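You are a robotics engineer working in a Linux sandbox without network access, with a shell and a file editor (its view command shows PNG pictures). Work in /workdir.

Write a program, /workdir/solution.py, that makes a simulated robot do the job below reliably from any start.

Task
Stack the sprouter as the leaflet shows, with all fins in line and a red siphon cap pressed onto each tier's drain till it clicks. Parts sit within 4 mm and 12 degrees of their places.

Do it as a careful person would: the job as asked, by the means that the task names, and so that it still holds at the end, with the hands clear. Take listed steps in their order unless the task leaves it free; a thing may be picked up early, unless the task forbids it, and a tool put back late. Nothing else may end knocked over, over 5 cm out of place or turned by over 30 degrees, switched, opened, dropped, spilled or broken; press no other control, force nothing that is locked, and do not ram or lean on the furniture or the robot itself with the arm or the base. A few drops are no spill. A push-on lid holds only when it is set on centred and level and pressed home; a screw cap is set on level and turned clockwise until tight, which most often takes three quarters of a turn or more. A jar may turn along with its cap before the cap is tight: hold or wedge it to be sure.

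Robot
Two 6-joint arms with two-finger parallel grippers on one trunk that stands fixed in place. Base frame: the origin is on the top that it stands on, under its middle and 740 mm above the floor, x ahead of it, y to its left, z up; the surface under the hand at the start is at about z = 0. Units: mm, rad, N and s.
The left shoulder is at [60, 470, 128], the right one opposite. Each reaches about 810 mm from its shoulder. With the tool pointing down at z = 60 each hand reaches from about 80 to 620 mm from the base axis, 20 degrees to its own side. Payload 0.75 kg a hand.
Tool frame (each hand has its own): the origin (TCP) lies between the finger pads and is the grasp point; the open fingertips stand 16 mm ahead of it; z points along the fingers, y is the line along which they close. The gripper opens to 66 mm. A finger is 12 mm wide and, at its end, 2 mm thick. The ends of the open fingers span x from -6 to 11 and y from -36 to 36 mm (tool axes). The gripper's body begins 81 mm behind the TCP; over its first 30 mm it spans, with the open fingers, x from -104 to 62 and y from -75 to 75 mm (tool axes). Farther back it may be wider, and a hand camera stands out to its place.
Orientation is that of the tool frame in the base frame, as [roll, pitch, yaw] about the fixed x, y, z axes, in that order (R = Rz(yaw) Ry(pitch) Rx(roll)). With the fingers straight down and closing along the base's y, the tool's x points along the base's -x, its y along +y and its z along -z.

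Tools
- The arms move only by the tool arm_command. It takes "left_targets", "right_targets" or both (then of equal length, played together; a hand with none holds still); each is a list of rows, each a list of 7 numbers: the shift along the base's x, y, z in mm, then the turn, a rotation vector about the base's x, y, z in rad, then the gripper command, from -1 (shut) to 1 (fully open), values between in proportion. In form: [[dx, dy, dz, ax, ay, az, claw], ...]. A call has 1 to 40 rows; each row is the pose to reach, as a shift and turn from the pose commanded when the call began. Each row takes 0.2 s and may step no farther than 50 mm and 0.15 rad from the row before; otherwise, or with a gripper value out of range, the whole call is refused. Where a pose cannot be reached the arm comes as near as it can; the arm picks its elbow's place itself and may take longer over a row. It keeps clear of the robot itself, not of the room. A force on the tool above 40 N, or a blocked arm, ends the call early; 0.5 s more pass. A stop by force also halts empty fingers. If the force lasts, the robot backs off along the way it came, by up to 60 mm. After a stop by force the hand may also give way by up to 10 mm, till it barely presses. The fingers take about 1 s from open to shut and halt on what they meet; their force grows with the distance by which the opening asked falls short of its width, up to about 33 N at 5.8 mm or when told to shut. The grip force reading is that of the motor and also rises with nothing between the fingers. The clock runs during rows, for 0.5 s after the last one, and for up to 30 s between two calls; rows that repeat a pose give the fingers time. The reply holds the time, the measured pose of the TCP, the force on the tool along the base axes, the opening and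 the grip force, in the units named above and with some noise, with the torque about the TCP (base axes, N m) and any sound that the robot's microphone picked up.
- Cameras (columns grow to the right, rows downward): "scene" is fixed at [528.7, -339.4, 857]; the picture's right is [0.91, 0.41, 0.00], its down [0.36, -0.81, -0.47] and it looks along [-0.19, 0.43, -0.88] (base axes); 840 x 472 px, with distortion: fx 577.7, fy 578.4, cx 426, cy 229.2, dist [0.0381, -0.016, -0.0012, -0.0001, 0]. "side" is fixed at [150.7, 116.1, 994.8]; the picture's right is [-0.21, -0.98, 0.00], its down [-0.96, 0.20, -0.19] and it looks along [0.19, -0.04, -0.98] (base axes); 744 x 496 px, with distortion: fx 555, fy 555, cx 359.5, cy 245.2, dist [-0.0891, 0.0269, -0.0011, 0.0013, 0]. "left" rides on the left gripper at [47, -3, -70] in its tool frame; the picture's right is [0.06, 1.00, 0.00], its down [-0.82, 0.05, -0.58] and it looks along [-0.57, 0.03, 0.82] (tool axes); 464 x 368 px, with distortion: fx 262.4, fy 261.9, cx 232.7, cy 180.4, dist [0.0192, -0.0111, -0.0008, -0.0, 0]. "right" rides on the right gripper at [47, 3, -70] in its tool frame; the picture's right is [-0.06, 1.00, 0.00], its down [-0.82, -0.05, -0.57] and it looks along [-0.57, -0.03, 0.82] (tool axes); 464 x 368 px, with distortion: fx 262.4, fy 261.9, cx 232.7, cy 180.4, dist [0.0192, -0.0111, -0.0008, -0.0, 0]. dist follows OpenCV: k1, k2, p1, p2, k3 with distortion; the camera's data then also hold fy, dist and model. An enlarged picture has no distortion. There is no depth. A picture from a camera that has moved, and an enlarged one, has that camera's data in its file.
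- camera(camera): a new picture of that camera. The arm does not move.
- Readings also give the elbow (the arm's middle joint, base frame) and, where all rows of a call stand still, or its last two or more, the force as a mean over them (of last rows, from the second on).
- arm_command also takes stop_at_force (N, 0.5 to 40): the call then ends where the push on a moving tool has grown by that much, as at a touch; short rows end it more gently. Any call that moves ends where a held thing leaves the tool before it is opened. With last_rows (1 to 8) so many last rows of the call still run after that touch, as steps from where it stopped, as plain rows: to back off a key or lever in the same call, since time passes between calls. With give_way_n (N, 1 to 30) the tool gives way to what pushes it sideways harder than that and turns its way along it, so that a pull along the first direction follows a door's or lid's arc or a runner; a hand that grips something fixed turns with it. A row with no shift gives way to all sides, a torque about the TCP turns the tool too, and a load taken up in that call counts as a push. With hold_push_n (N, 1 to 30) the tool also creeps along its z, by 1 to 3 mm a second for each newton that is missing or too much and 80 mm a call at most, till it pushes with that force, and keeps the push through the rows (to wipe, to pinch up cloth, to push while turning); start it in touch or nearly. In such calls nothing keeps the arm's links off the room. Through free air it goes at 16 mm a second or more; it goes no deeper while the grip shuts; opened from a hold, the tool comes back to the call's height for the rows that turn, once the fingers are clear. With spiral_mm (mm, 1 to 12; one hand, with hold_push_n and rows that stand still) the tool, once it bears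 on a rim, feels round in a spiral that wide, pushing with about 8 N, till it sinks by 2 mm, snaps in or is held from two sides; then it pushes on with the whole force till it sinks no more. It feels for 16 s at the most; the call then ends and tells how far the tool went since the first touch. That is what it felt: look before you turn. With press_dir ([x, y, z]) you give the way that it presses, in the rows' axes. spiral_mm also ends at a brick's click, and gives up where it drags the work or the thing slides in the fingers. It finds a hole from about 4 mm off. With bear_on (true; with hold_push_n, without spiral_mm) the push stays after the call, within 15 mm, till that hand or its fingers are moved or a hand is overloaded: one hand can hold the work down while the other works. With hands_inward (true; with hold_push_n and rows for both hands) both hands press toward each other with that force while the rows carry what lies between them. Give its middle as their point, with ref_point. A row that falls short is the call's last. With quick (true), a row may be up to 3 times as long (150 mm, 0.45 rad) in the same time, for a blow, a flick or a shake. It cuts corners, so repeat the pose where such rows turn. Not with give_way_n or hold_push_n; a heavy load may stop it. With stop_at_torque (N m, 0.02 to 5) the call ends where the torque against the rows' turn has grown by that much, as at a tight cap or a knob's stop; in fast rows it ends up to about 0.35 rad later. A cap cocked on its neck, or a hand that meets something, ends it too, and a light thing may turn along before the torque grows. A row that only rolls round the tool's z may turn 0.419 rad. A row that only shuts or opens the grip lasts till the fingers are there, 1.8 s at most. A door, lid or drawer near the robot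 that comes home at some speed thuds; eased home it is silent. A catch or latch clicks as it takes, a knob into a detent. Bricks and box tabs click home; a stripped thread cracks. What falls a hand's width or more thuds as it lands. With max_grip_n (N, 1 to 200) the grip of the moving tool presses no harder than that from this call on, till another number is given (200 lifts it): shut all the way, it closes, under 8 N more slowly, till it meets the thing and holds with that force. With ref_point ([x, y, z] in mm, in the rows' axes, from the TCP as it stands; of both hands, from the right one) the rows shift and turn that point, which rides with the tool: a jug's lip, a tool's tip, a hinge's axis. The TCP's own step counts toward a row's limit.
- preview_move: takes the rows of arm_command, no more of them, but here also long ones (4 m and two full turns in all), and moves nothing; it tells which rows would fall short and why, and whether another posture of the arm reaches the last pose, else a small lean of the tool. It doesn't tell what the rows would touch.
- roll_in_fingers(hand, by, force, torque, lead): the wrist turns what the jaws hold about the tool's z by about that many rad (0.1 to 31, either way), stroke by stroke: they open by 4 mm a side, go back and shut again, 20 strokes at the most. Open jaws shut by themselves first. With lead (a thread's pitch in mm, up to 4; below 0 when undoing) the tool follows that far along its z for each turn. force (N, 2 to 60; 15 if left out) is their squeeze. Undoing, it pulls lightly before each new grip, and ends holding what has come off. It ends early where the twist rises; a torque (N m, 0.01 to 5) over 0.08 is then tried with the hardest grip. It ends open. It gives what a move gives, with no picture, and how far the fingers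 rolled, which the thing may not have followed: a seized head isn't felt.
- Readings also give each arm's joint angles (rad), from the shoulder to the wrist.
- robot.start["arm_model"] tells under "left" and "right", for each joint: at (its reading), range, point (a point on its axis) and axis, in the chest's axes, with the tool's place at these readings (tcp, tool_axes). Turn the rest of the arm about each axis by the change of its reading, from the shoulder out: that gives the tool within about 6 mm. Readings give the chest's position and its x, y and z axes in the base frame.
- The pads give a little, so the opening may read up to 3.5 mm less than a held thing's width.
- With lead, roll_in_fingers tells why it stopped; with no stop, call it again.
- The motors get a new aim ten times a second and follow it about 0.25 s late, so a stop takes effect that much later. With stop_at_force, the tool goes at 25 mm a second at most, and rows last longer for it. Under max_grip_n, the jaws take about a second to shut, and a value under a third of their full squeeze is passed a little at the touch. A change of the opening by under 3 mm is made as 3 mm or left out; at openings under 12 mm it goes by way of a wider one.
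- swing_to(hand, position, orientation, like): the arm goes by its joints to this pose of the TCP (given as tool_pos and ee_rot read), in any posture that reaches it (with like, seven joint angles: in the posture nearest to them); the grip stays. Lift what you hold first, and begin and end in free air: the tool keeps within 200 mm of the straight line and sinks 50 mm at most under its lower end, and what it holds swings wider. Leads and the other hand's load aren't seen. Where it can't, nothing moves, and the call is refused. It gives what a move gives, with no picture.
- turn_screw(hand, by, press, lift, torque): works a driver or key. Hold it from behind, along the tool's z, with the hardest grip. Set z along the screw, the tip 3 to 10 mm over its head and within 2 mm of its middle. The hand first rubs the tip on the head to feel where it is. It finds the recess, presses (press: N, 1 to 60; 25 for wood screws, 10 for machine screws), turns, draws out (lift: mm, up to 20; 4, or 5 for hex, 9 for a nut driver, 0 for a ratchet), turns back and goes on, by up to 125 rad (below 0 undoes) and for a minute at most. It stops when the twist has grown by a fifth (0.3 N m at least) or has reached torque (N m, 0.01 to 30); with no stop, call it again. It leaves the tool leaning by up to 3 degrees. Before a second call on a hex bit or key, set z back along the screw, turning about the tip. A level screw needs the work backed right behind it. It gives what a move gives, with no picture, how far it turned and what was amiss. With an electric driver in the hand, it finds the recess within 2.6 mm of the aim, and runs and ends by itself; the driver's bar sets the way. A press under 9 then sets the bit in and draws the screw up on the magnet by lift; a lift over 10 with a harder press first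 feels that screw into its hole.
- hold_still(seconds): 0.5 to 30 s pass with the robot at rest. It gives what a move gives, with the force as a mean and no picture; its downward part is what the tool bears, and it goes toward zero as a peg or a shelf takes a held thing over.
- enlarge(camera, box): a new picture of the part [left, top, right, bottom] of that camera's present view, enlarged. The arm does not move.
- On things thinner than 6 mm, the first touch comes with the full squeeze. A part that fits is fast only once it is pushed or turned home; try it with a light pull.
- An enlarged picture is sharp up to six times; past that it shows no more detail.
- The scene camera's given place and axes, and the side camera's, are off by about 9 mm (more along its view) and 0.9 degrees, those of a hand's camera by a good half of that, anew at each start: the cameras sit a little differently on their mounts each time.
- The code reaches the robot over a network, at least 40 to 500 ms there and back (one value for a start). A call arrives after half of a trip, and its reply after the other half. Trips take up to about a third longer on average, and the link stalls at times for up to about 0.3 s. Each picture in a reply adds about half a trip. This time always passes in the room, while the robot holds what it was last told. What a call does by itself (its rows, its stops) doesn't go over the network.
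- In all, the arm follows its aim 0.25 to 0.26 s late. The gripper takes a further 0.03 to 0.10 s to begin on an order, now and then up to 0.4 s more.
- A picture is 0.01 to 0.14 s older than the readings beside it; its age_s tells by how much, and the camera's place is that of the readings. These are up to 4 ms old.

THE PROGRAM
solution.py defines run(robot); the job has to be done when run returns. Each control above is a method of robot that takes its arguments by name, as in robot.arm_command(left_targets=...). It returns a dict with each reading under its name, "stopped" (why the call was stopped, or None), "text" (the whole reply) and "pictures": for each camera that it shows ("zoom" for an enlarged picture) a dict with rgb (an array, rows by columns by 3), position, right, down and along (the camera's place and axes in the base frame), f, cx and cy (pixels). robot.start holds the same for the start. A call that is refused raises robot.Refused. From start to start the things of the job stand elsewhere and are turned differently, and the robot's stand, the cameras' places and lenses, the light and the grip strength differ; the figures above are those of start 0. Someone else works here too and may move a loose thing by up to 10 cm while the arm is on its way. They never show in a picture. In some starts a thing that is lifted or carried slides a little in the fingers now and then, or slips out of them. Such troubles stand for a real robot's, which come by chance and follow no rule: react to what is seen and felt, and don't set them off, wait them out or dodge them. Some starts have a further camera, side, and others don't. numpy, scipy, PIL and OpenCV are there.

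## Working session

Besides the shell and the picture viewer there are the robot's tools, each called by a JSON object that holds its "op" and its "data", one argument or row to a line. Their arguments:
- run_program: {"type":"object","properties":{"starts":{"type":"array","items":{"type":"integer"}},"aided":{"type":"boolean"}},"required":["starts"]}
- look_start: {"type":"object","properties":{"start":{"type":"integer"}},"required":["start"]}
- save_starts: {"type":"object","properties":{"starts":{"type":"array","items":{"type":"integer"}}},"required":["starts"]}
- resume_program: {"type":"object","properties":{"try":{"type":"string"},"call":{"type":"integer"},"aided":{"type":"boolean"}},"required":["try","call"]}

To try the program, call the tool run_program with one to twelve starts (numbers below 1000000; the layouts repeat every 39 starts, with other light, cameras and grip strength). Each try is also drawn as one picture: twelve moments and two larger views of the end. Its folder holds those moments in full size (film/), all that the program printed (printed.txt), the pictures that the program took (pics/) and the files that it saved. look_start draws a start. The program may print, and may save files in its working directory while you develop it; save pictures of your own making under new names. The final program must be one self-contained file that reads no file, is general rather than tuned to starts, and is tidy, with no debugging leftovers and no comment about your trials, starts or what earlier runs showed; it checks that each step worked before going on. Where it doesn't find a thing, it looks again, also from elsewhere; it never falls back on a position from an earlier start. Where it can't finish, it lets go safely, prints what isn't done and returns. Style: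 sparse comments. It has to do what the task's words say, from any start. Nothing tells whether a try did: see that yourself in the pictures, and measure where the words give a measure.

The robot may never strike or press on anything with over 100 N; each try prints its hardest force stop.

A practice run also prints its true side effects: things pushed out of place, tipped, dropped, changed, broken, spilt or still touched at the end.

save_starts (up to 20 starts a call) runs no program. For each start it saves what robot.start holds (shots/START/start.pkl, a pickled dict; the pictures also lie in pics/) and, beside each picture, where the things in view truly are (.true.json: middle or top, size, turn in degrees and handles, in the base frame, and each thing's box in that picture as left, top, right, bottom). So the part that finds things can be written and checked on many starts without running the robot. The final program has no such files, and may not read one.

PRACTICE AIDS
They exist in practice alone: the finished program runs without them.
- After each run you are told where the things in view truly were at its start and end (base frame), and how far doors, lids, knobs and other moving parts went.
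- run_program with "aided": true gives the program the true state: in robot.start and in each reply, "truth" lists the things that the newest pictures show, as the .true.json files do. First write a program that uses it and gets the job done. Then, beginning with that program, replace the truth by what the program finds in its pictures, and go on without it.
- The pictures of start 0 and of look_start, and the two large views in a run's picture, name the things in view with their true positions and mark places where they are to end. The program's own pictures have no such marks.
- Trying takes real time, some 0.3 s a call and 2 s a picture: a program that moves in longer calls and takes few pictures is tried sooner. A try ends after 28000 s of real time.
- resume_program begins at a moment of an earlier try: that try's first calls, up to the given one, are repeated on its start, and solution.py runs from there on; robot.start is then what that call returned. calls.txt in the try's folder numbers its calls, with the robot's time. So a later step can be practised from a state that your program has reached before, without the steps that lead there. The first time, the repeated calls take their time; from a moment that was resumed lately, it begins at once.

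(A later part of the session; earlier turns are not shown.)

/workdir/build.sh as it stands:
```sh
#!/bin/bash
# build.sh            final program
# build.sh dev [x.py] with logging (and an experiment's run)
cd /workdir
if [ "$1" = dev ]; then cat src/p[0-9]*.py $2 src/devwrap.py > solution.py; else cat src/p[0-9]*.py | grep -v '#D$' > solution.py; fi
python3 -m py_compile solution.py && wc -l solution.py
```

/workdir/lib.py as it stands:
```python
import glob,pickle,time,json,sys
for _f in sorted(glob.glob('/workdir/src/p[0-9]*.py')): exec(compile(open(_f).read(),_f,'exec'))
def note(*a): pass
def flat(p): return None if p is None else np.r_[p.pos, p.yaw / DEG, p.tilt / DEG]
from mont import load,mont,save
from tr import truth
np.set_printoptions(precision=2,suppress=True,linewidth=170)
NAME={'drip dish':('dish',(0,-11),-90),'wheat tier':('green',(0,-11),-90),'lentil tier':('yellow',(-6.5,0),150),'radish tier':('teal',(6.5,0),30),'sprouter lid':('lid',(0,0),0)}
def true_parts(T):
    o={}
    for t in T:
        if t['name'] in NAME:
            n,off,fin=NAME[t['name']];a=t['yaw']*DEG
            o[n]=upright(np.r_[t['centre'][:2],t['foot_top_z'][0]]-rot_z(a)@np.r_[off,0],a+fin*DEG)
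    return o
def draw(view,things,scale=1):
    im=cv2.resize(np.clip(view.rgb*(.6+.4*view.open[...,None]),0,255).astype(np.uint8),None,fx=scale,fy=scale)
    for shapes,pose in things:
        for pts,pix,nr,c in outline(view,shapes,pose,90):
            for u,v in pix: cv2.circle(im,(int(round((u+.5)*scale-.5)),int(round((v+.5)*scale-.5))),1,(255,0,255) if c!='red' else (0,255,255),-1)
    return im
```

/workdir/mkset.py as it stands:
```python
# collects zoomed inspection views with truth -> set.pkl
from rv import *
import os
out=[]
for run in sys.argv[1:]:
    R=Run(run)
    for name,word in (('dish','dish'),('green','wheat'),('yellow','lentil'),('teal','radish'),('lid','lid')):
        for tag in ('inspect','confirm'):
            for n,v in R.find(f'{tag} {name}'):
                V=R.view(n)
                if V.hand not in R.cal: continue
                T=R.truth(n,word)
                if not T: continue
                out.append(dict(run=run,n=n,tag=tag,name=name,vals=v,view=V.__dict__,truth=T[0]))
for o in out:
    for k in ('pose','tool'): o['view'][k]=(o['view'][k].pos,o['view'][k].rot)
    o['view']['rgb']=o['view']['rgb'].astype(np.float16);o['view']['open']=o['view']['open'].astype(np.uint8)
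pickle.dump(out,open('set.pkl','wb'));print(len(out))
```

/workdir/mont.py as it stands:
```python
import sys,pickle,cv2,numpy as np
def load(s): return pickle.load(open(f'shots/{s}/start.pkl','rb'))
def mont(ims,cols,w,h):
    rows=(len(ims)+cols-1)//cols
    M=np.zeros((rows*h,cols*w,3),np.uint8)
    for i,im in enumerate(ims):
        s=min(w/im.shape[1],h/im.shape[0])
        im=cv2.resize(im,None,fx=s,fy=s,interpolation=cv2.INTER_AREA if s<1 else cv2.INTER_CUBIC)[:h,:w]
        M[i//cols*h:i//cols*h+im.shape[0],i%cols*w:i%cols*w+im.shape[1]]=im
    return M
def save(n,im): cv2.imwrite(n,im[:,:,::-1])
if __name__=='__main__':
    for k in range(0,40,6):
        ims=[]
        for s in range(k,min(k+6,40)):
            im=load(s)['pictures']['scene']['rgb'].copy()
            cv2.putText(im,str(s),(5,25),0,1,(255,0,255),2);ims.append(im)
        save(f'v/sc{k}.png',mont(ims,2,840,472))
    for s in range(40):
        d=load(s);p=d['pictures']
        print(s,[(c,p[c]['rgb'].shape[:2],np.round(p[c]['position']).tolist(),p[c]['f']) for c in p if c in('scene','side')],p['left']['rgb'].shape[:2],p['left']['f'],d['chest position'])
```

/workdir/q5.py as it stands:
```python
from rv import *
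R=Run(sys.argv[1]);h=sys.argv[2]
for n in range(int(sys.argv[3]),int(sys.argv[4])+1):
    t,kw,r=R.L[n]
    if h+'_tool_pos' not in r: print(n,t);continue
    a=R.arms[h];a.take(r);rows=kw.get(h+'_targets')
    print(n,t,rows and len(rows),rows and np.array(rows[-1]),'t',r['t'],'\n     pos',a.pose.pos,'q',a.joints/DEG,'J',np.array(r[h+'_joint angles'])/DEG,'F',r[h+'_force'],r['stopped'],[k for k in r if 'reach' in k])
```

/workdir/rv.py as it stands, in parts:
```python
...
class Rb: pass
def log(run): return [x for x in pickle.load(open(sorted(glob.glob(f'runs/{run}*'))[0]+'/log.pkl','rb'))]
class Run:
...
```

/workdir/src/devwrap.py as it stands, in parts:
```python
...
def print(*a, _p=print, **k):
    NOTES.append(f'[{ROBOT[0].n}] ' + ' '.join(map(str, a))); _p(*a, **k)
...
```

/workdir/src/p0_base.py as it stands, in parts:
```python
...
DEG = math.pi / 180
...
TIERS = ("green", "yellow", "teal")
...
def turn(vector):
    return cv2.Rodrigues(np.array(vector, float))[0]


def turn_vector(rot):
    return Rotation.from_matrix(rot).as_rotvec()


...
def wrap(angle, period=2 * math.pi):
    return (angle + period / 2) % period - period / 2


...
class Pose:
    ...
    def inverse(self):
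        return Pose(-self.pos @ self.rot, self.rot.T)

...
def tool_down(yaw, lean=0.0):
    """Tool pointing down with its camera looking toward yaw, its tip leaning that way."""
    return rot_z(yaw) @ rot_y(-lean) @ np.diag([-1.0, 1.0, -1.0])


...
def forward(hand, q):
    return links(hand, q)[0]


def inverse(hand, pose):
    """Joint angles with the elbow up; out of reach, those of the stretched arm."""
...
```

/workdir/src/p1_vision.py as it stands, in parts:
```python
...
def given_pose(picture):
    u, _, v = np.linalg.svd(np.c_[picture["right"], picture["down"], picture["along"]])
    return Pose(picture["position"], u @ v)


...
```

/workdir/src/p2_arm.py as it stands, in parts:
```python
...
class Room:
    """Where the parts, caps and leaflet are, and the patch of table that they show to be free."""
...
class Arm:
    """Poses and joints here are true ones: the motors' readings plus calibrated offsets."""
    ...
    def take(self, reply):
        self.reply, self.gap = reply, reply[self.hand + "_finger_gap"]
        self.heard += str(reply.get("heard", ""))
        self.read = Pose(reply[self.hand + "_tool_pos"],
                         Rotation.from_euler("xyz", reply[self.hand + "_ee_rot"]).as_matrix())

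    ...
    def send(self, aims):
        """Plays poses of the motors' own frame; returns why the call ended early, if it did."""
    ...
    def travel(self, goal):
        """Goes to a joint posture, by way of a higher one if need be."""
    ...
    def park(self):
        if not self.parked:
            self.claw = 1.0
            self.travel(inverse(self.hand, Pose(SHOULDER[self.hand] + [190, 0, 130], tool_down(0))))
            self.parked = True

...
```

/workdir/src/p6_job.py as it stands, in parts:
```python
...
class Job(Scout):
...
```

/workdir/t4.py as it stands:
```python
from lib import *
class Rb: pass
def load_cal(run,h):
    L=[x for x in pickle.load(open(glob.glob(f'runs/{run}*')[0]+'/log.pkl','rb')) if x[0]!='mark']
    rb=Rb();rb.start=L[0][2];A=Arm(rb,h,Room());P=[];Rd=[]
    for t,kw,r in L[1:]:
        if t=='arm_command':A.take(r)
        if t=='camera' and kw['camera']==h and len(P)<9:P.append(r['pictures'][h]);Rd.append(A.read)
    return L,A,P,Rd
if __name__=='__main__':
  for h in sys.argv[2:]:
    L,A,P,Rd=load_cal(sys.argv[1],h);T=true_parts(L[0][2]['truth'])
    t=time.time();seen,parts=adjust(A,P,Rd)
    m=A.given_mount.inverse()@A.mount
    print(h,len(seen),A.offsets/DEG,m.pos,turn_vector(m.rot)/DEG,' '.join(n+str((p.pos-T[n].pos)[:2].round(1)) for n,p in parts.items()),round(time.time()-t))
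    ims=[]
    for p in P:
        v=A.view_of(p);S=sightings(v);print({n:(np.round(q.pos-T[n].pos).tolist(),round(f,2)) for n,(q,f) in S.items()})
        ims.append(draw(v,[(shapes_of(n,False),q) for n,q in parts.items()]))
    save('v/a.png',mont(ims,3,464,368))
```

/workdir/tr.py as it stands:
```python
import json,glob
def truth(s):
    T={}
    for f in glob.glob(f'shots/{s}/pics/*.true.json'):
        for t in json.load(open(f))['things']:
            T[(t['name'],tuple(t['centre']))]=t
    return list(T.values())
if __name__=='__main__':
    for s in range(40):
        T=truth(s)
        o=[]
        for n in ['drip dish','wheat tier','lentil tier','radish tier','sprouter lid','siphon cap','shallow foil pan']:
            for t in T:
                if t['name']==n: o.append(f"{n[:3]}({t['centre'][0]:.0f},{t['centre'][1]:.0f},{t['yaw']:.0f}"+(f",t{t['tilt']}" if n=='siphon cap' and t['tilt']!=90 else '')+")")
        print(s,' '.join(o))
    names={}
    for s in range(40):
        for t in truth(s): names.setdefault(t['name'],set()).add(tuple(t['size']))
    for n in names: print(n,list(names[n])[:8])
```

View /workdir/v/a.png

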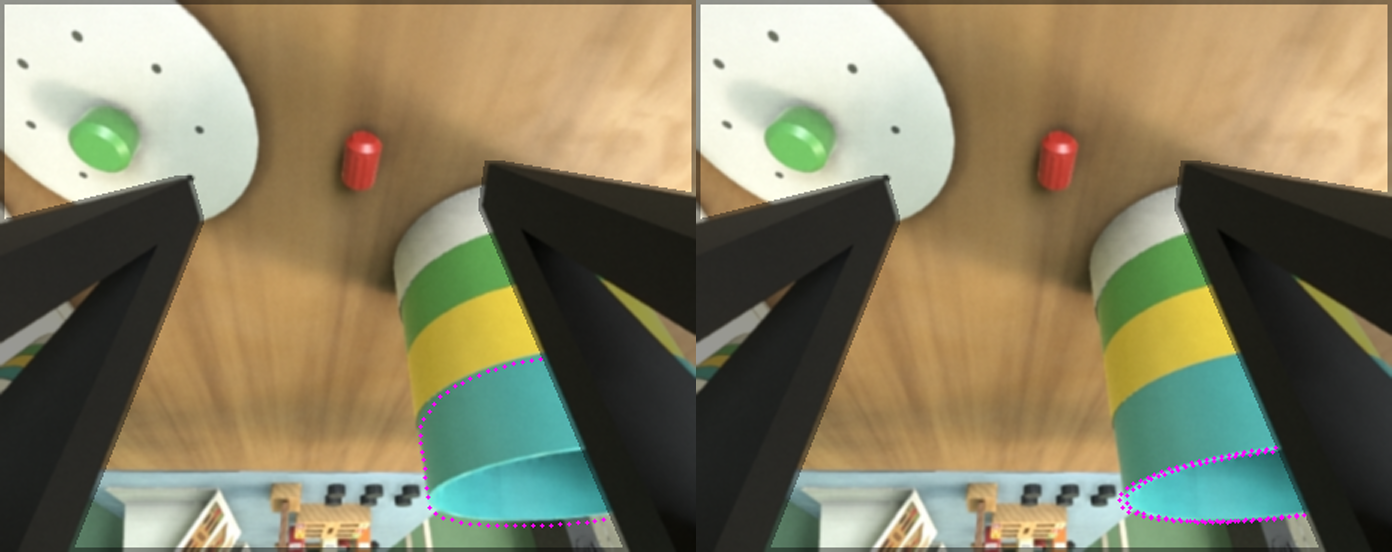

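```bash
cd /workdir && cp v/a.png v/b.png; sleep 1; python3 t4.py 016_start5 right 2>&1 | cut -c1-260
```

```text
right 9 [-1.04 -0.44  0.05  3.68 -0.04  1.87] [ 7.75 -1.17 -8.67] [-0.32 -0.08  0.59] green[0.3 3.3] yellow[-263.4 -252.8] dish[-0.6  3. ] lid[-0.2  3.3] teal[-1.6  2. ] 11
{'green': ([-0.0, 2.0, -6.0], np.float64(0.79))}
{'dish': ([-1.0, 3.0, -1.0], np.float64(1.0)), 'green': ([0.0, 4.0, -0.0], np.float64(0.89)), 'yellow': ([-262.0, -252.0, 2.0], np.float64(0.59)), 'lid': ([-0.0, 3.0, 0.0], np.float64(1.0))}
{'dish': ([-1.0, 3.0, 0.0], np.float64(0.96)), 'green': ([-1.0, 3.0, -5.0], np.float64(0.81)), 'yellow': ([-1.0, 2.0, 2.0], np.float64(1.0)), 'teal': ([-4.0, 5.0, -2.0], np.float64(0.88)), 'lid': ([-0.0, 3.0, 0.0], np.float64(1.0))}
{'dish': ([-0.0, 3.0, 0.0], np.float64(0.86)), 'green': ([0.0, 4.0, -1.0], np.float64(0.88)), 'yellow': ([-262.0, -254.0, 1.0], np.float64(0.59)), 'teal': ([-3.0, 7.0, -2.0], np.float64(0.88)), 'lid': ([-1.0, 3.0, 1.0], np.float64(1.0))}
{'dish': ([-1.0, 4.0, -1.0], np.float64(0.66)), 'green': ([0.0, 3.0, 0.0], np.float64(0.97)), 'yellow': ([-264.0, -240.0, -16.0], np.float64(0.51)), 'teal': ([-2.0, 2.0, -1.0], np.float64(0.92))}
{'dish': ([-0.0, 4.0, -0.0], np.float64(0.91)), 'teal': ([-1.0, 4.0, -1.0], np.float64(1.0))}
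{'dish': ([-1.0, 2.0, 1.0], np.float64(0.99)), 'green': ([0.0, 3.0, -0.0], np.float64(0.95)), 'yellow': ([-4.0, 1.0, 2.0], np.float64(0.73)), 'lid': ([1.0, 4.0, 0.0], np.float64(1.0))}
{'dish': ([-1.0, 3.0, 1.0], np.float64(0.53)), 'green': ([0.0, 3.0, -0.0], np.float64(0.98)), 'lid': ([-1.0, 3.0, 1.0], np.float64(0.68))}
{'dish': ([-1.0, 3.0, 0.0], np.float64(0.96)), 'green': ([1.0, 2.0, -9.0], np.float64(0.88)), 'lid': ([-1.0, 4.0, 1.0], np.float64(0.51))}
```

```bash
cd /workdir
(python3 q5.py 016_start4 left 54 58; python3 q5.py 016_start4 left 872 876;  python3 q5.py 016_start5 left 762 767; python3 q5.py 016_start1 left 898 901) | sed 's/J \[[^]]*\]//' | cut -c1-170
```

```text
54 arm_command 18 [-14.44 -61.78 -59.19   0.03   0.11   1.86  -0.39] t 138.2 
     pos [333.94  68.27 151.08] q [-56.39  28.13  64.48   1.65  89.64  36.66]  F [-5.0, 9.1, -2.6] None []
55 arm_command 11 [-12.95 -29.04 -33.3    0.02   0.06   1.04  -0.39] t 141.0 
     pos [321.67  39.6  117.1 ] q [-58.71  33.77  61.48   0.03  88.1  -25.24]  F [-6.8, 10.7, -1.4] None []
56 arm_command 3 [ -0.74  -1.39 -45.08  -0.04  -0.03   0.01  -0.39] t 142.2 
     pos [322.55  32.92  76.87] q [-59.02  33.9   68.99   0.04  77.03 -25.77]  F [1.6, -2.1, 4.0] None []
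57 arm_command 2 [ 3.49  3.94  5.36 -0.01 -0.01 -0.   -0.39] t 143.1 
     pos [322.09  35.99  67.91] q [-58.91  33.92  70.7    0.1   75.52 -25.72]  F [6.7, -13.0, -1.0] None []
58 arm_command 2 [ 0.    0.    0.    0.    0.    0.   -0.39] t 144.1 
     pos [322.09  36.19  68.01] q [-58.9   33.88  70.75   0.1   75.51 -25.71]  F [6.0, -12.8, -0.7] None []
872 arm_command 2 [ 7.01  2.29 10.48 -0.02 -0.01  0.02  0.09] t 1018.2 
     pos [473.17  54.99  77.35] q [-48.15  44.65  50.55   9.2   75.5  133.22]  F [-4.0, 4.4, -3.6] None []
873 arm_command 2 [-5.19 -1.55 -6.18  0.01  0.   -0.01  0.09] t 1019.2 
     pos [472.28  55.34  72.52] q [-48.18  44.34  52.08   9.21  74.09 133.06]  F [14.6, -15.2, 0.0] None []
874 arm_command 2 [ 0.46 -1.18 -3.22  0.01  0.01  0.    0.09] t 1020.1 
     pos [471.12  56.16  72.83] q [-48.32  44.36  51.96   9.5   74.65 132.9 ]  F [-6.5, 7.6, -2.8] None []
875 arm_command 2 [ 0.55 -1.57  1.74 -0.01  0.   -0.    0.09] t 1021.2 
     pos [472.31  53.49  81.84] q [-48.37  44.33  50.34   9.37  75.69 133.04]  F [-9.8, 12.1, -2.2] None []
876 arm_command 2 [0.   0.   0.   0.   0.   0.   0.09] t 1022.1 
     pos [471.71  52.99  81.9 ] q [-48.37  44.24  50.47   9.14  75.57 132.98]  F [-4.9, 5.7, -1.4] None []
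762 camera
763 arm_command 18 [ 81.34 -28.65   3.4    0.57  -1.3    0.8   -1.  ] t 893.9 
     pos [470.23 220.63  90.05] q [-43.98  43.11  59.04  32.6  101.53 -82.27]  F [-3.2, 3.0, -2.2] None []
764 arm_command 7 [ 28.2  -23.69  22.24  -0.06  -0.5    0.18  -1.  ] t 895.9 
     pos [500.46 195.52 118.38] q [ -47.34   43.15   56.42   43.97   96.03 -108.47]  F [-8.7, 9.6, -1.2] None []
765 arm_command 4 [ -2.58   5.7  -80.61  -0.01   0.02   0.01  -1.  ] t 897.2 
     pos [496.03 195.65  41.93] q [ -47.3    46.99   63.61   42.31   87.5  -115.67]  F [0.2, -0.2, 2.3] None []
766 arm_command 2 [ 2.28 -0.84 12.84 -0.02 -0.02  0.   -1.  ] t 898.2 
     pos [495.2  196.63  38.91] q [ -47.26   46.95   64.25   42.22   87.01 -116.24]  F [7.0, -8.2, -4.2] None []
767 arm_command 2 [ 0.  0.  0.  0.  0.  0. -1.] t 899.1 
     pos [495.29 196.73  39.12] q [ -47.26   46.85   64.41   42.27   86.87 -116.28]  F [6.0, -8.6, -2.8] None []
898 camera
899 enlarge
900 arm_command 18 [  1.21 -53.89 -50.44  -0.06   0.41   1.82   0.09] t 1198.1 
     pos [459.85  49.43 149.17] q [-43.59  46.48  33.13  -8.33  92.9  -71.36]  F [-8.3, 8.1, -2.1] None []
901 arm_command 11 [ -2.87 -25.51 -27.59  -0.03   0.25   1.01   0.09] t 1201.0 
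     pos [458.14  24.24 120.97] q [ -44.67   58.     16.53  -10.84   99.11 -133.12]  F [-6.0, 7.5, 0.2] None []
```

```bash
cd /workdir && cat > fr.py <<'E'
from rv import *
def torques(h,q,r):
    T=forward(h,q);J=[]
    for e in np.eye(6):
        P=forward(h,q+1e-5*e);J.append(np.r_[P.pos-T.pos,turn_vector(P.rot@T.rot.T)]/1e-5)
    return np.array(J)@np.r_[r[h+'_force'],np.array(r[h+'_torque'])*1e3]/1e3
def series(run,h):
    L=[x for x in log(run) if x[0]!='mark'];rb=Rb();rb.start=L[0][2];a=Arm(rb,h,Room());cmd=a.read;out=[]
    for n,(t,kw,r) in enumerate(L):
        if t=='arm_command' and h+'_targets' in kw:
            row=np.array(kw[h+'_targets'][-1]);a.take(r)
            cmd=Pose(cmd.pos+row[:3],turn(row[3:6])@cmd.rot)
            if r['stopped'] or any('reach' in k for k in r): break
            q=inverse(h,a.read);out.append(np.r_[n,q,inverse(h,cmd),torques(h,q,r),a.gap])
    return np.array(out)
if __name__=='__main__':
  for run in sys.argv[1:]:
    for h in ('left','right'):
        A=series(run,h)
        if len(A)<60: continue
        q,c,tau=A[:,1:7],A[:,7:13],A[:,13:19];d=np.diff(q,axis=0)/DEG;lag=(c-q)/DEG
        print(run,h,len(A))
        rows=[]
        for j in range(6):
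            small=np.abs(d).max(1)<3
            x,y=np.diff(lag[:,j])[small],np.diff(tau[:,j])[small];k=(x@y)/(x@x);res=np.std(y-k*x)/abs(k)
            up,dn=(d[:,j]>.15),(d[:,j]<-.15)
            rows.append([-k/DEG,res,np.median(-tau[1:][up,j]/-k),np.median(-tau[1:][dn,j]/-k),np.std(tau[1:][up,j]/k),np.std(tau[1:][dn,j]/k)])
        for nm,v in zip(('K','res','up','down','sdup','sddn'),np.array(rows).T):print('  ',nm,v)
E
python3 fr.py 016_start4 016_start5 016_start14 016_start1
```

```text
016_start4 left 836
   K [ 40.32  83.34 241.11   1.27  92.34  11.72]
   res [0.61 1.2  0.52 9.14 1.11 0.43]
   up [ 0.17  0.5   0.44 -0.57 -0.21  0.49]
   down [-0.21 -0.05 -0.67  1.53  0.22 -0.45]
   sdup [0.47 1.02 0.33 8.65 1.1  0.24]
   sddn [0.45 1.06 0.36 8.39 1.   0.21]
016_start4 right 121
   K [ 28.51  47.63 214.25 -26.67  30.91  10.26]
   res [2.61 1.79 0.54 1.01 3.84 0.44]
   up [ 0.94 -0.15  0.42  0.22 -1.75  0.46]
   down [-0.23  0.02 -0.75 -0.18  0.41 -0.44]
   sdup [0.96 1.58 0.3  0.71 3.16 0.26]
   sddn [1.24 1.76 0.4  0.6  3.03 0.24]
016_start5 left 883
   K [ 42.72  68.67 248.38  10.73  67.57  10.54]
   res [0.57 1.33 0.46 1.13 1.43 0.4 ]
   up [ 0.28  0.18  0.3   0.16 -0.44  0.35]
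   down [-0.38 -0.2  -0.55 -0.16  0.08 -0.38]
   sdup [0.42 1.03 0.3  0.95 1.49 0.22]
   sddn [0.41 1.23 0.32 0.84 1.17 0.22]
016_start5 right 191
   K [ 33.52  29.66 226.79  11.98 -21.44   8.6 ]
   res [1.68 2.63 0.45 2.07 4.62 0.46]
   up [ 0.24 -0.05  0.36 -0.08  2.55  0.46]
   down [-0.42 -0.88 -0.64 -0.11 -0.61 -0.4 ]
   sdup [0.95 2.48 0.28 1.3  3.87 0.26]
   sddn [1.02 2.35 0.37 1.32 3.93 0.28]
016_start14 left 234
   K [ 42.12 133.22 241.82   9.93  -4.28   8.81]
   res [ 0.58  0.62  0.33  1.36 15.73  0.55]
   up [ 0.4   0.39  0.37 -0.24  6.74  0.62]
   down [-0.31 -0.03 -0.61 -0.2  -3.37 -0.59]
   sdup [ 0.36  0.48  0.23  1.33 18.85  0.34]
   sddn [ 0.56  0.64  0.27  1.2  12.72  0.24]
016_start14 right 719
   K [ 65.78 103.72 220.44  -1.59  41.7    5.27]
   res [ 0.76  0.7   0.4  15.79  1.8   0.95]
   up [ 0.12  0.74  0.42 10.05 -0.26  0.96]
   down [ 0.01 -0.54 -0.46 -7.01  0.28 -0.55]
   sdup [ 0.57  1.97  0.51 21.82  1.64  0.65]
   sddn [ 0.67  1.04  0.39 11.02  1.45  3.47]
016_start1 left 625
   K [ 52.71  77.6  266.08  -0.32  68.82   9.36]
   res [ 0.5   1.23  0.41 39.59  1.43  0.46]
   up [ 0.19  0.39  0.28  4.04 -0.67  0.46]
   down [-0.2  -0.06 -0.49 -3.49  0.11 -0.46]
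   sdup [ 0.34  0.88  0.27 32.61  1.43  0.22]
   sddn [ 0.39  0.87  0.3  33.17  1.2   0.28]
016_start1 right 178
   K [ 11.95  99.21 228.05   7.48 113.15   8.08]
   res [3.1  0.98 0.59 2.66 0.9  0.5 ]
   up [ 1.32 -0.1   0.48 -0.01 -0.25  0.44]
   down [-1.06  0.04 -0.69 -0.1   0.24 -0.47]
   sdup [2.32 0.96 0.38 1.78 0.87 0.34]
   sddn [2.3  1.25 0.36 2.05 0.73 0.27]
```

```bash
cd /workdir && cat > q10.py <<'E'
from fr import *
A=series('016_start4','left')
for a in A:
    if 50<a[0]<80 or 864<a[0]<880: print(int(a[0]),'q',a[1:7]/DEG,'lag',(a[7:13]-a[1:7])/DEG,'tau',a[13:19])
E
python3 q10.py
```

```text
51 q [-50.25  18.21  69.46  -2.4   90.24 149.42] lag [ 0.32 -2.61  2.9  -0.01 -3.19 -0.27] tau [ 0.13 -0.32 -3.09  0.12 -2.48  0.12]
54 q [-56.1   27.98  64.69  -0.96  87.55  36.34] lag [-0.68  0.17 -0.72  0.97 -0.51 -1.  ] tau [0.28 1.06 3.   0.25 2.08 0.14]
55 q [-58.43  33.62  61.69  -2.58  86.   -25.56] lag [-0.35  0.72 -1.78  0.07  0.6  -0.54] tau [-0.3   0.94  3.39  0.07  2.62  0.08]
56 q [-58.74  33.74  69.2   -2.57  74.93 -26.09] lag [-0.22  0.18  0.18  0.05 -0.12 -0.11] tau [ 0.09 -2.13 -1.83 -0.03 -0.48  0.07]
57 q [-58.62  33.77  70.91  -2.51  73.42 -26.04] lag [ 0.24 -1.02 -0.53 -0.05  0.81  0.59] tau [-0.29 -0.26 -3.62 -0.24 -2.81 -0.13]
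58 q [-58.61  33.73  70.96  -2.51  73.41 -26.03] lag [ 0.23 -0.98 -0.58 -0.05  0.82  0.58] tau [-0.62 -0.35 -3.54 -0.31 -2.67 -0.05]
59 q [-58.49  31.63  58.26  -2.51  88.65 -25.65] lag [ 0.13 -0.92 -1.38 -0.07  0.67  0.24] tau [-0.08  2.87  2.27 -0.06  0.47 -0.12]
60 q [-66.94  26.08  57.86  -2.86  93.88 -27.38] lag [-0.24 -0.69 -1.55  0.2   0.75 -0.17] tau [ 0.16  2.36  0.82  0.12 -0.64  0.09]
63 q [-50.06  11.84  77.82  -8.58  98.05 -31.33] lag [-0.07 -1.03  0.7   0.04 -0.   -0.37] tau [ 0.02 -0.14 -3.25 -0.2  -2.48  0.09]
66 q [-58.85  31.47  65.83  -2.47  81.09 -25.39] lag [-0.17  0.08 -0.76  0.08  0.02  0.26] tau [-0.02  1.7   4.29  0.07  2.92 -0.09]
67 q [-58.45  32.96  70.36  -2.73  74.16 -25.04] lag [ 0.18  0.51 -0.31  0.04  0.21  0.21] tau [-0.3  -1.86 -1.66 -0.11 -0.47 -0.04]
68 q [-58.43  33.45  70.33  -2.73  74.21 -24.91] lag [-0.36  0.58 -1.22  0.31  0.58  0.04] tau [ 0.25  0.13  1.93  0.03  1.48 -0.06]
70 q [-58.71  35.1   72.67  -2.35  70.16 -25.12] lag [-0.25  0.46 -0.3   0.05  0.25 -0.3 ] tau [ 0.23 -1.88 -1.52  0.11 -0.33  0.07]
71 q [-58.67  35.91  73.97  -2.45  67.93 -25.48] lag [ 0.27  0.53 -0.23 -0.27  0.27  0.03] tau [ 0.04 -1.67 -1.46  0.13 -0.34  0.16]
72 q [-58.6   36.03  74.15  -2.72  68.01 -25.32] lag [ 0.27  0.51 -0.39 -0.16  0.21  0.51] tau [-0.48 -1.32 -0.77 -0.22 -0.1  -0.11]
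73 q [-58.55  35.99  74.25  -2.76  67.21 -24.8 ] lag [ 0.23  0.53 -1.26  0.15  0.95  0.17] tau [-0.43 -1.69 -1.54 -0.23 -0.43 -0.1 ]
74 q [-58.53  36.    74.25  -2.46  68.1  -24.94] lag [ 0.16  0.55 -1.51 -0.01  0.97 -0.33] tau [-0.07  0.16  1.11  0.02  0.76  0.11]
75 q [-58.52  36.23  73.83  -2.66  68.42 -25.39] lag [-0.35  0.33 -1.35 -0.12  0.34 -0.08] tau [-0.05  1.02  3.68  0.2   2.44  0.14]
76 q [-58.57  36.16  73.94  -2.81  67.73 -25.36] lag [-0.37 -0.65 -0.72  0.07  0.57  0.44] tau [ 0.36 -1.04 -3.53 -0.02 -2.3  -0.07]
77 q [-58.64  36.21  73.94  -2.46  68.19 -24.83] lag [-0.32 -0.85 -0.67  0.07  0.5   0.13] tau [ 0.25  0.08 -1.95 -0.08 -1.69 -0.08]
78 q [-58.63  36.21  73.92  -2.38  68.19 -24.84] lag [-0.34 -0.85 -0.65 -0.01  0.5   0.15] tau [ 0.32 -1.19 -3.52 -0.05 -2.2  -0.05]
79 q [-58.73  32.63  68.75  -2.32  77.3  -24.86] lag [-0.21 -0.52 -2.62 -0.01  1.15  0.19] tau [-0.06  2.72  1.71  0.06  0.09  0.01]
866 q [-49.2   14.07  55.19 -12.86 115.92 -53.85] lag [ 0.53 -0.97  0.58 -0.5   0.01 -0.07] tau [ 0.01 -0.19 -3.11 -0.24 -2.7   0.12]
869 q [-47.8   31.71  48.03  -3.36  98.26  51.41] lag [-0.29 -0.38  0.01  1.14 -1.29  0.38] tau [-0.93  1.91  4.42 -0.29  3.52 -0.13]
870 q [-47.7   45.79  41.37   6.64  84.44 133.76] lag [-0.12 -1.69  2.38  0.33 -3.34 -0.06] tau [ 0.07  0.67  1.99 -0.15  1.91 -0.11]
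871 q [-48.29  44.78  52.07   6.86  72.48 132.88] lag [-0.25 -2.68  2.04  0.28 -2.9  -0.63] tau [-0.62 -1.44 -4.81  0.05 -3.96  0.07]
872 q [-47.87  44.5   50.76   6.59  73.4  132.9 ] lag [ 0.06 -2.77  2.17  0.25 -3.37 -0.89] tau [ 0.07  2.32  2.44 -0.02  1.2   0.05]
873 q [-47.89  44.18  52.29   6.6   71.99 132.74] lag [-0.46 -2.59  2.02  0.53 -2.75 -0.97] tau [-0.14 -1.03 -4.69  0.12 -4.    0.06]
874 q [-48.03  44.21  52.17   6.89  72.55 132.58] lag [-0.41 -1.65  0.92  0.34 -2.44 -0.89] tau [ 0.24  2.12  3.15 -0.05  1.98  0.12]
875 q [-48.08  44.18  50.55   6.75  73.59 132.72] lag [-0.3  -1.47  1.94  0.11 -3.29 -0.64] tau [0.74 1.94 4.09 0.14 3.06 0.08]
876 q [-48.09  44.09  50.68   6.53  73.47 132.66] lag [-0.3  -1.38  1.8   0.33 -3.17 -0.58] tau [0.2  1.27 2.22 0.06 1.62 0.08]
877 q [-48.09  45.04  35.6    6.1   87.09 134.1 ] lag [-0.29 -1.61  2.13  0.11 -3.01  0.2 ] tau [ 0.96  2.66  4.31  0.2   3.63 -0.09]
878 q [-33.21  42.62  33.03 -12.2   99.17  64.  ] lag [-0.3  -2.53  1.91  1.07 -2.2  -0.47] tau [-0.03  2.68  2.04  0.32  0.79  0.08]
```

```bash
cd /workdir && cat > q11.py <<'E'
from rv import *
for run in ('016_start0','016_start1','016_start4','016_start5','016_start14','016_start15'):
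    R=Run(run);rows=[]
    for n in range(60,len(R.L)-1):
        t,kw,r=R.L[n];t2,kw2,r2=R.L[n+1]
        if t=='arm_command' and t2=='camera' and kw2['camera']+'_targets' in kw:
            h=kw2['camera'];a=R.arms[h];a.take(r);q=inverse(h,a.read)
            q2=inverse(h,given_pose(r2['pictures'][h])@a.given_mount.inverse())
            rows.append(np.r_[(q2-q)/DEG,len(kw[h+'_targets'])])
    A=np.array(rows);print(run,len(A),'rms',np.sqrt((A[:,:6]**2).mean(0)),'max',np.abs(A[:,:6]).max(0))
E
python3 q11.py; python3 - <<'E'
from rv import *
R=Run('016_start4')
for n in (56,57,73,74,75,76):
    print(n,np.array(R.L[n][1]['left_targets']).round(3)[:,:6].tolist(),R.L[n][2]['t'])
print(R.L[57][2]['text'])
E
```

```text
016_start0 141 rms [0.04 0.12 0.21 0.05 0.11 0.08] max [0.2  0.37 0.73 0.13 0.43 0.32]
016_start1 119 rms [0.04 0.12 0.2  0.08 0.15 0.07] max [0.14 0.39 0.66 0.22 0.4  0.22]
016_start4 140 rms [0.05 0.06 0.11 0.05 0.09 0.07] max [0.11 0.34 0.65 0.11 0.37 0.17]
016_start5 154 rms [0.04 0.08 0.15 0.05 0.11 0.07] max [0.12 0.48 0.95 0.14 0.47 0.21]
016_start14 121 rms [0.07 0.07 0.14 0.09 0.1  0.09] max [0.22 0.22 0.46 0.36 0.34 0.23]
016_start15 146 rms [0.03 0.17 0.3  0.08 0.2  0.11] max [0.18 0.43 0.85 0.37 0.49 0.49]
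56 [[-0.784, -0.109, -16.584, -0.028, -0.018, 0.004], [-0.743, -1.394, -45.079, -0.04, -0.026, 0.008], [-0.743, -1.394, -45.079, -0.04, -0.026, 0.008]] 142.2
57 [[3.487, 3.937, 5.361, -0.012, -0.007, -0.003], [3.487, 3.937, 5.361, -0.012, -0.007, -0.003]] 143.1
73 [[3.046, -3.14, 3.972, -0.01, -0.012, -0.005], [3.046, -3.14, 3.972, -0.01, -0.012, -0.005]] 160.1
74 [[-0.971, 1.567, 0.982, 0.011, 0.005, 0.009], [-0.971, 1.567, 0.982, 0.011, 0.005, 0.009]] 161.0
75 [[-3.506, -4.853, 1.234, -0.011, -0.0, -0.003], [-3.506, -4.853, 1.234, -0.011, -0.0, -0.003]] 162.0
76 [[-0.789, 0.314, 5.714, -0.011, -0.008, -0.011], [-0.789, 0.314, 5.714, -0.011, -0.008, -0.011]] 162.9
t: 143.1
left_tool_pos: [320.2, 27.2, 68.5]
left_ee_rot: [-3.089, 0.011, 2.585]
left_force: [6.7, -13.0, -1.0]
left_torque: [0.09, 0.04, 0.13]
left_finger_gap: 20.5
left_grip_force: 0.1
left_joint angles: [1.023, 0.592, 0.0, 1.234, 0.044, 1.285, 0.454]
left_elbow: [173.2, 284.9, 344.0]
right_tool_pos: [244.0, -470.6, 271.4]
right_ee_rot: [-3.126, -0.068, 3.114]
right_force: [0.8, 0.5, -0.3]
right_torque: [-0.02, -0.01, -0.02]
right_finger_gap: 66.0
right_grip_force: 0.1
right_joint angles: [0.012, -0.522, 0.0, 1.916, -0.014, 1.815, 0.037]
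right_elbow: [-38.0, -471.0, 417.9]
left joints allow a turn about the tool's z of: [3.491, -2.618]
chest position: [0.1, -0.0, 128.0]
chest axes: [[1.0, 0.0, 0.0], [0.0, 1.0, 0.0], [0.0, 0.0, 1.0]]
```

```bash
cd /workdir
cat > x20.py <<'E'

def run(robot):
    job = Job(robot); arm = job.arms[0]; job.arms[1].park()
    random = np.random.default_rng(1); out = []
    for pos in ([300, 250, 190], [470, 60, 170]):
        arm.travel(inverse('left', Pose(pos, tool_down(-0.6))))
        c = inverse('left', arm.aim)
        for k in range(2):
            c = c + np.array([0, 1, 2, 0, -3, 0]) * DEG * (1, -1)[k]
            arm.send([forward('left', c - np.array([0, 1, 2, 0, -3, 0]) * DEG * (1, -1)[k] / 2), forward('left', c)]); qs = [arm.joints]; ts = [arm.reply['t']]
            for _ in range(3):
                arm.send([arm.aim]); qs.append(arm.joints); ts.append(arm.reply['t'])
            print('creep', np.array(ts) - ts[0], (np.array(qs)[:, [1, 2, 4]].T - qs[-1][[1, 2, 4], None]).ravel() / DEG)
        c0 = c.copy()
        for k in range(45):
            step = random.choice([-1, 1], 6) * random.uniform(0.2, 2.0, 6) * DEG * [0.6, 1, 1, .6, .6, .6]
            step = np.where(np.abs(c + step - c0) > 2.5 * DEG, -step, step)
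            q = arm.joints; c = c + step
            arm.send([forward('left', c)] * 6)
            out.append(np.r_[c, arm.joints])
    np.save('steps.npy', np.array(out))
E
./build.sh dev x20.py
```

```text
1713 solution.py
```

{"op": "run_program", "data": {
  "starts": [4,15]
}}

```text
start 4: the program ran to its end; ended at 179 s after 109 calls; force stops 0; side effects: none; picture: runs/017_start4/film.png
truly, at the start (base frame, mm): drip dish middle [292.0, 146.0, 20.0], turned -90.0 degrees; wheat tier middle [276.0, -23.0, 21.0], turned -64.0 degrees; lentil tier middle [475.0, 244.0, 21.0], turned -40.0 degrees; radish tier middle [180.0, 330.0, 21.0], turned -2.0 degrees; sprouter lid middle [479.0, 49.0, 17.0], turned -93.0 degrees; siphon cap middle [527.0, -108.0, 9.0], turned 13.0 degrees; siphon cap middle [425.0, -95.0, 9.0], turned 86.0 degrees; siphon cap middle [286.0, 349.0, 9.0], turned -177.0 degrees; carrot stub middle [382.0, -345.0, 19.0], turned -70.0 degrees; cucumber round middle [445.0, -347.0, 24.0], turned -70.0 degrees; pineapple cube middle [316.0, -345.0, 25.0], turned -105.0 degrees; week box middle [324.0, -600.0, 30.0], turned -90.0 degrees; kale floret middle [510.0, -348.0, 23.0], turned -108.0 degrees; apple wedge middle [255.0, -347.0, 18.0], turned -109.0 degrees; carrot stub middle [381.0, -275.0, 19.0], turned -111.0 degrees; cucumber round middle [446.0, -274.0, 24.0], turned -103.0 degrees
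truly, at the end (base frame, mm): drip dish middle [292.0, 146.0, 20.0], turned -90.0 degrees; wheat tier middle [276.0, -23.0, 21.0], turned -64.0 degrees; lentil tier middle [475.0, 244.0, 21.0], turned -40.0 degrees; radish tier middle [180.0, 330.0, 21.0], turned -2.0 degrees; sprouter lid middle [479.0, 49.0, 17.0], turned -93.0 degrees; siphon cap middle [527.0, -108.0, 9.0], turned 13.0 degrees; siphon cap middle [425.0, -95.0, 9.0], turned 86.0 degrees; siphon cap middle [286.0, 349.0, 9.0], turned -177.0 degrees; sprouter leaflet middle [669.0, 150.0, 133.0], turned -90.0 degrees; apple wedge middle [255.0, -347.0, 18.0], turned -109.0 degrees; week box middle [324.0, -600.0, 30.0], turned -90.0 degrees; pineapple cube middle [316.0, -345.0, 25.0], turned -105.0 degrees; carrot stub middle [382.0, -345.0, 19.0], turned -70.0 degrees; apple wedge middle [253.0, -276.0, 18.0], turned -108.0 degrees; pineapple cube middle [318.0, -276.0, 25.0], turned -66.0 degrees; cucumber round middle [445.0, -202.0, 24.0], turned -69.0 degrees
creep [0.  0.8 1.6 2.3] [-0.05  0.02  0.02  0.   -0.07 -0.04 -0.06  0.    0.11  0.02  0.04  0.  ]
creep [0.  0.7 1.5 2.3] [ 0.08  0.03  0.05  0.    0.08  0.04 -0.02  0.    0.    0.04  0.08  0.  ]
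creep [0.  0.8 1.6 2.3] [-0.23 -0.4  -0.27  0.    0.4   0.8   0.54  0.   -0.17 -0.4  -0.27  0.  ]
creep [0.  0.7 1.5 2.3] [ 0.41  0.56 -0.16  0.   -0.63 -0.94  0.41  0.    0.22  0.5  -0.25  0.  ]
calls 109

start 15: the program ran to its end; ended at 190 s after 109 calls; force stops 0; side effects: none; picture: runs/017_start15/film.png
truly, at the start (base frame, mm): drip dish middle [302.0, 56.0, 20.0], turned 84.0 degrees; wheat tier middle [308.0, -148.0, 21.0], turned 8.0 degrees; lentil tier middle [472.0, 263.0, 21.0], turned 0.0 degrees; radish tier middle [212.0, 300.0, 21.0], turned 1.0 degrees; sprouter lid middle [482.0, 6.0, 17.0], turned -82.0 degrees; siphon cap middle [532.0, -103.0, 9.0], turned -19.0 degrees; siphon cap middle [469.0, -185.0, 9.0], turned 131.0 degrees; siphon cap middle [434.0, 372.0, 9.0], turned -113.0 degrees; pineapple cube middle [319.0, -305.0, 25.0], turned -89.0 degrees; carrot stub middle [381.0, -304.0, 19.0], turned -89.0 degrees; apple wedge middle [253.0, -302.0, 18.0], turned -68.0 degrees; cucumber round middle [445.0, -302.0, 24.0], turned -69.0 degrees; kale floret middle [510.0, -303.0, 23.0], turned -85.0 degrees; pineapple cube middle [318.0, -376.0, 25.0], turned -66.0 degrees; carrot stub middle [381.0, -375.0, 19.0], turned -111.0 degrees; shallow foil pan middle [382.0, -375.0, 11.0], turned -90.0 degrees
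truly, at the end (base frame, mm): drip dish middle [302.0, 56.0, 20.0], turned 84.0 degrees; wheat tier middle [308.0, -148.0, 21.0], turned 8.0 degrees; lentil tier middle [472.0, 263.0, 21.0], turned 0.0 degrees; radish tier middle [212.0, 300.0, 21.0], turned 1.0 degrees; sprouter lid middle [482.0, 6.0, 17.0], turned -82.0 degrees; siphon cap middle [532.0, -103.0, 9.0], turned -19.0 degrees; siphon cap middle [469.0, -185.0, 9.0], turned 131.0 degrees; siphon cap middle [434.0, 372.0, 9.0], turned -113.0 degrees; sprouter leaflet middle [669.0, 50.0, 133.0], turned -90.0 degrees; apple wedge middle [255.0, -447.0, 18.0], turned -109.0 degrees; pineapple cube middle [316.0, -445.0, 25.0], turned -105.0 degrees; apple wedge middle [253.0, -376.0, 18.0], turned -108.0 degrees; pineapple cube middle [318.0, -376.0, 25.0], turned -66.0 degrees; carrot stub middle [382.0, -445.0, 19.0], turned -70.0 degrees; carrot stub middle [381.0, -375.0, 19.0], turned -111.0 degrees; apple wedge middle [253.0, -302.0, 18.0], turned -68.0 degrees
creep [0.  0.8 1.6 2.5] [-0.12 -0.02 -0.01  0.   -0.01 -0.04 -0.    0.   -0.05 -0.   -0.04  0.  ]
creep [0.  0.9 1.7 2.5] [ 0.05  0.04  0.05  0.    0.08  0.06 -0.02  0.   -0.02  0.02  0.08  0.  ]
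creep [0.  0.9 1.7 2.5] [ 0.11  0.05  0.11  0.   -0.29 -0.14 -0.23  0.    0.16  0.07  0.12  0.  ]
creep [0.  0.8 1.7 2.5] [-0.35 -0.31 -0.16  0.    0.76  0.65  0.33  0.   -0.4  -0.34 -0.17  0.  ]
calls 109
```

```bash
cd /workdir && cat > q12.py <<'E'
from lib import *
for s in (4,15):
    A=np.load(f'runs/017_start{s}/steps.npy')/DEG
    for half in (A[:45],A[45:]):
        c,q=half[:,:6],half[:,6:];lag=c-q;dq=np.diff(q,axis=0);dc=np.diff(c,axis=0);print(s,q.mean(0))
        up=[lag[1:][dq[:,j]>.2,j] for j in range(6)];dn=[lag[1:][dq[:,j]<-.2,j] for j in range(6)]
        print('  half band',np.array([(u.mean()-d.mean())/2 for u,d in zip(up,dn)]),'sd',np.array([np.sqrt((u.var()+d.var())/2) for u,d in zip(up,dn)]))
        mid=np.array([(u.mean()+d.mean())/2 for u,d in zip(up,dn)]);hb=np.array([(u.mean()-d.mean())/2 for u,d in zip(up,dn)])
        pred=np.clip(q[:-1],c[1:]-mid-hb,c[1:]-mid+hb);e=q[1:]-pred
        print('  resid',e.std(0),'corr23',np.corrcoef(e[:,1],e[:,2])[0,1].round(2),'corr35',np.corrcoef(e[:,4],e[:,2])[0,1].round(2),'tool',np.std([forward('left',a*DEG).pos-forward('left',b*DEG).pos for a,b in zip(q[1:],pred)],0))
        if s==4 and q[0,2]>55:
            for k in range(1,22):print('   dc',dc[k-1,[1,2,4]],'dq',dq[k-1,[1,2,4]],'lag',(lag[k]-mid)[[1,2,4]])
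E
python3 q12.py
```

```text
4 [-42.58  -6.36 104.54  -0.49  82.09  -7.98]
  half band [0.26 0.49 0.4  0.11 0.04 0.17] sd [0.14 0.16 0.18 0.12 0.14 0.14]
  resid [0.12 0.14 0.16 0.12 0.15 0.16] corr23 -0.48 corr35 -0.49 tool [0.74 0.63 0.82]
   dc [-1.62  0.75  0.26] dq [-0.75  0.59  0.37] lag [-0.38  0.32 -0.  ]
   dc [-1.07 -1.97 -0.9 ] dq [-1.01 -1.1  -0.85] lag [-0.44 -0.55 -0.06]
   dc [-0.41  1.32 -0.78] dq [-0.46  0.33 -0.88] lag [-0.38  0.44  0.04]
   dc [ 1.35 -1.73  0.4 ] dq [ 0.63 -0.96  0.38] lag [ 0.34 -0.33  0.06]
   dc [1.68 1.43 0.33] dq [1.63 0.73 0.18] lag [0.38 0.37 0.21]
   dc [-1.78 -1.05 -0.13] dq [-1.   -0.1   0.06] lag [-0.4  -0.58  0.02]
   dc [ 1.35 -1.65  0.28] dq [ 0.31 -1.68  0.33] lag [ 0.64 -0.55 -0.03]
   dc [1.41 1.85 1.08] dq [1.33 1.03 1.01] lag [0.72 0.28 0.03]
   dc [-0.31  1.69  0.53] dq [-0.    1.79  0.54] lag [0.41 0.17 0.02]
   dc [ 0.67 -0.96  0.8 ] dq [ 0.52 -0.18  0.89] lag [ 0.56 -0.61 -0.06]
   dc [-1.34  1.66 -0.71] dq [-0.23  0.56 -0.56] lag [-0.55  0.49 -0.2 ]
   dc [ 0.66 -1.57 -0.26] dq [-0.1  -1.   -0.21] lag [ 0.21 -0.08 -0.25]
   dc [-1.71 -1.51  0.6 ] dq [-0.92 -1.51  0.63] lag [-0.58 -0.08 -0.28]
   dc [-0.76 -1.24 -0.96] dq [-0.74 -1.06 -1.17] lag [-0.6  -0.26 -0.07]
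   dc [ 1.1   0.34 -0.35] dq [ 0.17 -0.11 -0.03] lag [ 0.33  0.19 -0.38]
   dc [ 1.15 -0.47  0.55] dq [ 1.1  -0.01  0.01] lag [ 0.37 -0.28  0.16]
   dc [0.91 0.62 0.54] dq [0.95 0.07 0.86] lag [ 0.33  0.27 -0.16]
   dc [-0.91  1.89  1.19] dq [-0.59  1.96  0.83] lag [0.  0.2 0.2]
   dc [-1.11  0.23 -1.17] dq [-0.83  0.07 -0.75] lag [-0.28  0.37 -0.22]
   dc [0.23 0.75 0.4 ] dq [-0.09  1.02 -0.11] lag [0.04 0.1  0.29]
   dc [ 1.57 -0.25  0.52] dq [ 0.94 -0.04  0.66] lag [ 0.68 -0.11  0.16]
4 [-44.6   55.14  16.48  -0.07 109.89  -9.75]
  half band [ 0.18 -0.58 -1.18  0.11 -0.52  0.32] sd [0.09 1.27 2.02 0.13 1.17 0.1 ]
  resid [0.08 1.37 2.32 0.12 1.22 0.1 ] corr23 -0.92 corr35 -0.98 tool [0.92 1.14 5.26]
15 [-41.75  -6.27 104.17  -0.99  82.43  -7.58]
  half band [0.27 0.49 0.46 0.13 0.1  0.27] sd [0.09 0.12 0.14 0.15 0.11 0.17]
  resid [0.09 0.11 0.13 0.14 0.12 0.15] corr23 -0.51 corr35 -0.53 tool [0.47 0.55 0.65]
15 [-44.61  54.64  17.36  -0.05 109.78  -9.8 ]
  half band [ 0.21 -0.08 -1.05  0.09 -0.67  0.33] sd [0.08 1.17 1.9  0.14 0.93 0.15]
  resid [0.08 1.15 2.15 0.14 1.14 0.13] corr23 -0.87 corr35 -0.98 tool [0.74 0.9  5.61]
```

```bash
cd /workdir
cat > q13.py <<'E'
from rv import *
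import re
for run in sys.argv[1:]:
    R=Run(run);print(run);ev=[(0,'start')]+[(int(l[1:l.index(']')]),l.split()[1]+' '+l.split()[2][:6]) for l in R.notes if ' placed ' in l or 'snap' in l or 'pushing' in l]
    for n,w in ev:
        k=n
        while not(R.L[k][0] in('camera','start') and R.L[k][1].get('camera','scene')=='scene'):k+=1
        T=true_parts(R.L[k][2]['truth']);d=T.get('dish')
        print('  ',n,w,d and d.pos[:2],d and round(d.yaw/DEG),[(p[0],round(wrap(T[p].yaw-d.yaw)/DEG),(T[p].pos-d.pos)[:2].round().tolist()) for p in TIERS if d and p in T and T[p].pos[2]>20])
E
python3 q13.py 016_start14 016_start15 016_start1 016_start4 2>&1 | cut -c1-170
```

```text
016_start14
   0 start [274.99  93.62] 178 []
   104 placed green [274.99  92.62] 178 [('g', 2, [-1.0, 0.0])]
   251 press 34 [274.99  92.62] 178 [('g', 2, [-2.0, 0.0])]
   304 placed yellow [274.99  92.62] 178 [('g', 2, [-2.0, -1.0]), ('y', 3, [-1.0, -1.0])]
   403 press 30 [274.99  92.62] 178 [('g', 2, [-2.0, 0.0]), ('y', 4, [-1.0, 1.0])]
   447 placed teal [274.99  92.62] 178 [('g', 2, [-1.0, -1.0]), ('y', 4, [-1.0, -0.0]), ('t', 4, [-1.0, -1.0])]
016_start15
   0 start [291.06  57.15] -6 []
   92 placed green [291.06  57.15] -6 [('g', -1, [1.0, -1.0])]
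   229 press 22 [291.06  57.15] -6 [('g', -2, [1.0, 0.0])]
   283 placed yellow [291.06  57.15] -6 [('g', -2, [1.0, 0.0]), ('y', -2, [2.0, 0.0])]
   418 pushing 0.44 [291.06  57.15] -6 [('g', -2, [0.0, 1.0]), ('y', -2, [-0.0, 2.0])]
   426 press 34 [291.06  57.15] -6 [('g', -2, [0.0, 1.0]), ('y', -2, [-0.0, 2.0])]
   464 placed teal [291.06  57.15] -6 [('g', -2, [0.0, 1.0]), ('y', -2, [-0.0, 2.0]), ('t', -2, [-0.0, 2.0])]
016_start1
   0 start [310.  81.] -180 []
   164 placed green [308.    79.81] 179 [('g', 0, [0.0, 0.0])]
   336 press 10 [308.    79.81] 179 [('g', 0, [0.0, -1.0])]
   389 placed yellow [308.    79.81] 179 [('g', 0, [0.0, -1.0]), ('y', 1, [1.0, -2.0])]
   463 placed yellow [308.    79.81] 179 [('g', 0, [-1.0, -1.0]), ('y', 0, [-0.0, -1.0])]
   633 press 18 [308.    79.81] 179 [('g', 0, [-1.0, -1.0]), ('y', 0, [1.0, -2.0])]
   682 placed teal [308.    79.81] 179 [('g', 0, [-1.0, -1.0]), ('y', 0, [1.0, -2.0]), ('t', -1, [-0.0, -1.0])]
   831 press 26 [308.    79.81] 179 [('g', 0, [-1.0, -1.0]), ('y', 0, [1.0, -2.0]), ('t', -1, [-0.0, -0.0])]
016_start4
   0 start [303. 146.] -180 []
   162 placed green [303.99 148.38] -178 [('g', 0, [0.0, 1.0])]
   241 placed green [303.   149.19] -179 [('g', 0, [0.0, -1.0])]
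   336 press 34 [303.   149.19] -179 [('g', 0, [-1.0, 0.0])]
   389 placed yellow [303.   149.19] -179 [('g', 0, [-1.0, 0.0]), ('y', 0, [-1.0, 0.0])]
   540 press 30 [303.   149.19] -179 [('g', 0, [-1.0, 0.0]), ('y', 0, [-1.0, 0.0])]
   587 placed teal [303.   149.19] -179 [('g', 0, [-1.0, 0.0]), ('y', 0, [-1.0, 0.0]), ('t', 1, [-0.0, -0.0])]
   716 placed teal [303.   149.19] -179 [('g', 0, [-1.0, 0.0]), ('y', 0, [-0.0, 1.0]), ('t', 0, [-0.0, 2.0])]
   857 press 14 [303.   149.19] -179 [('g', 0, [-1.0, 0.0]), ('y', 0, [-0.0, 1.0]), ('t', 0, [-1.0, 3.0])]
```

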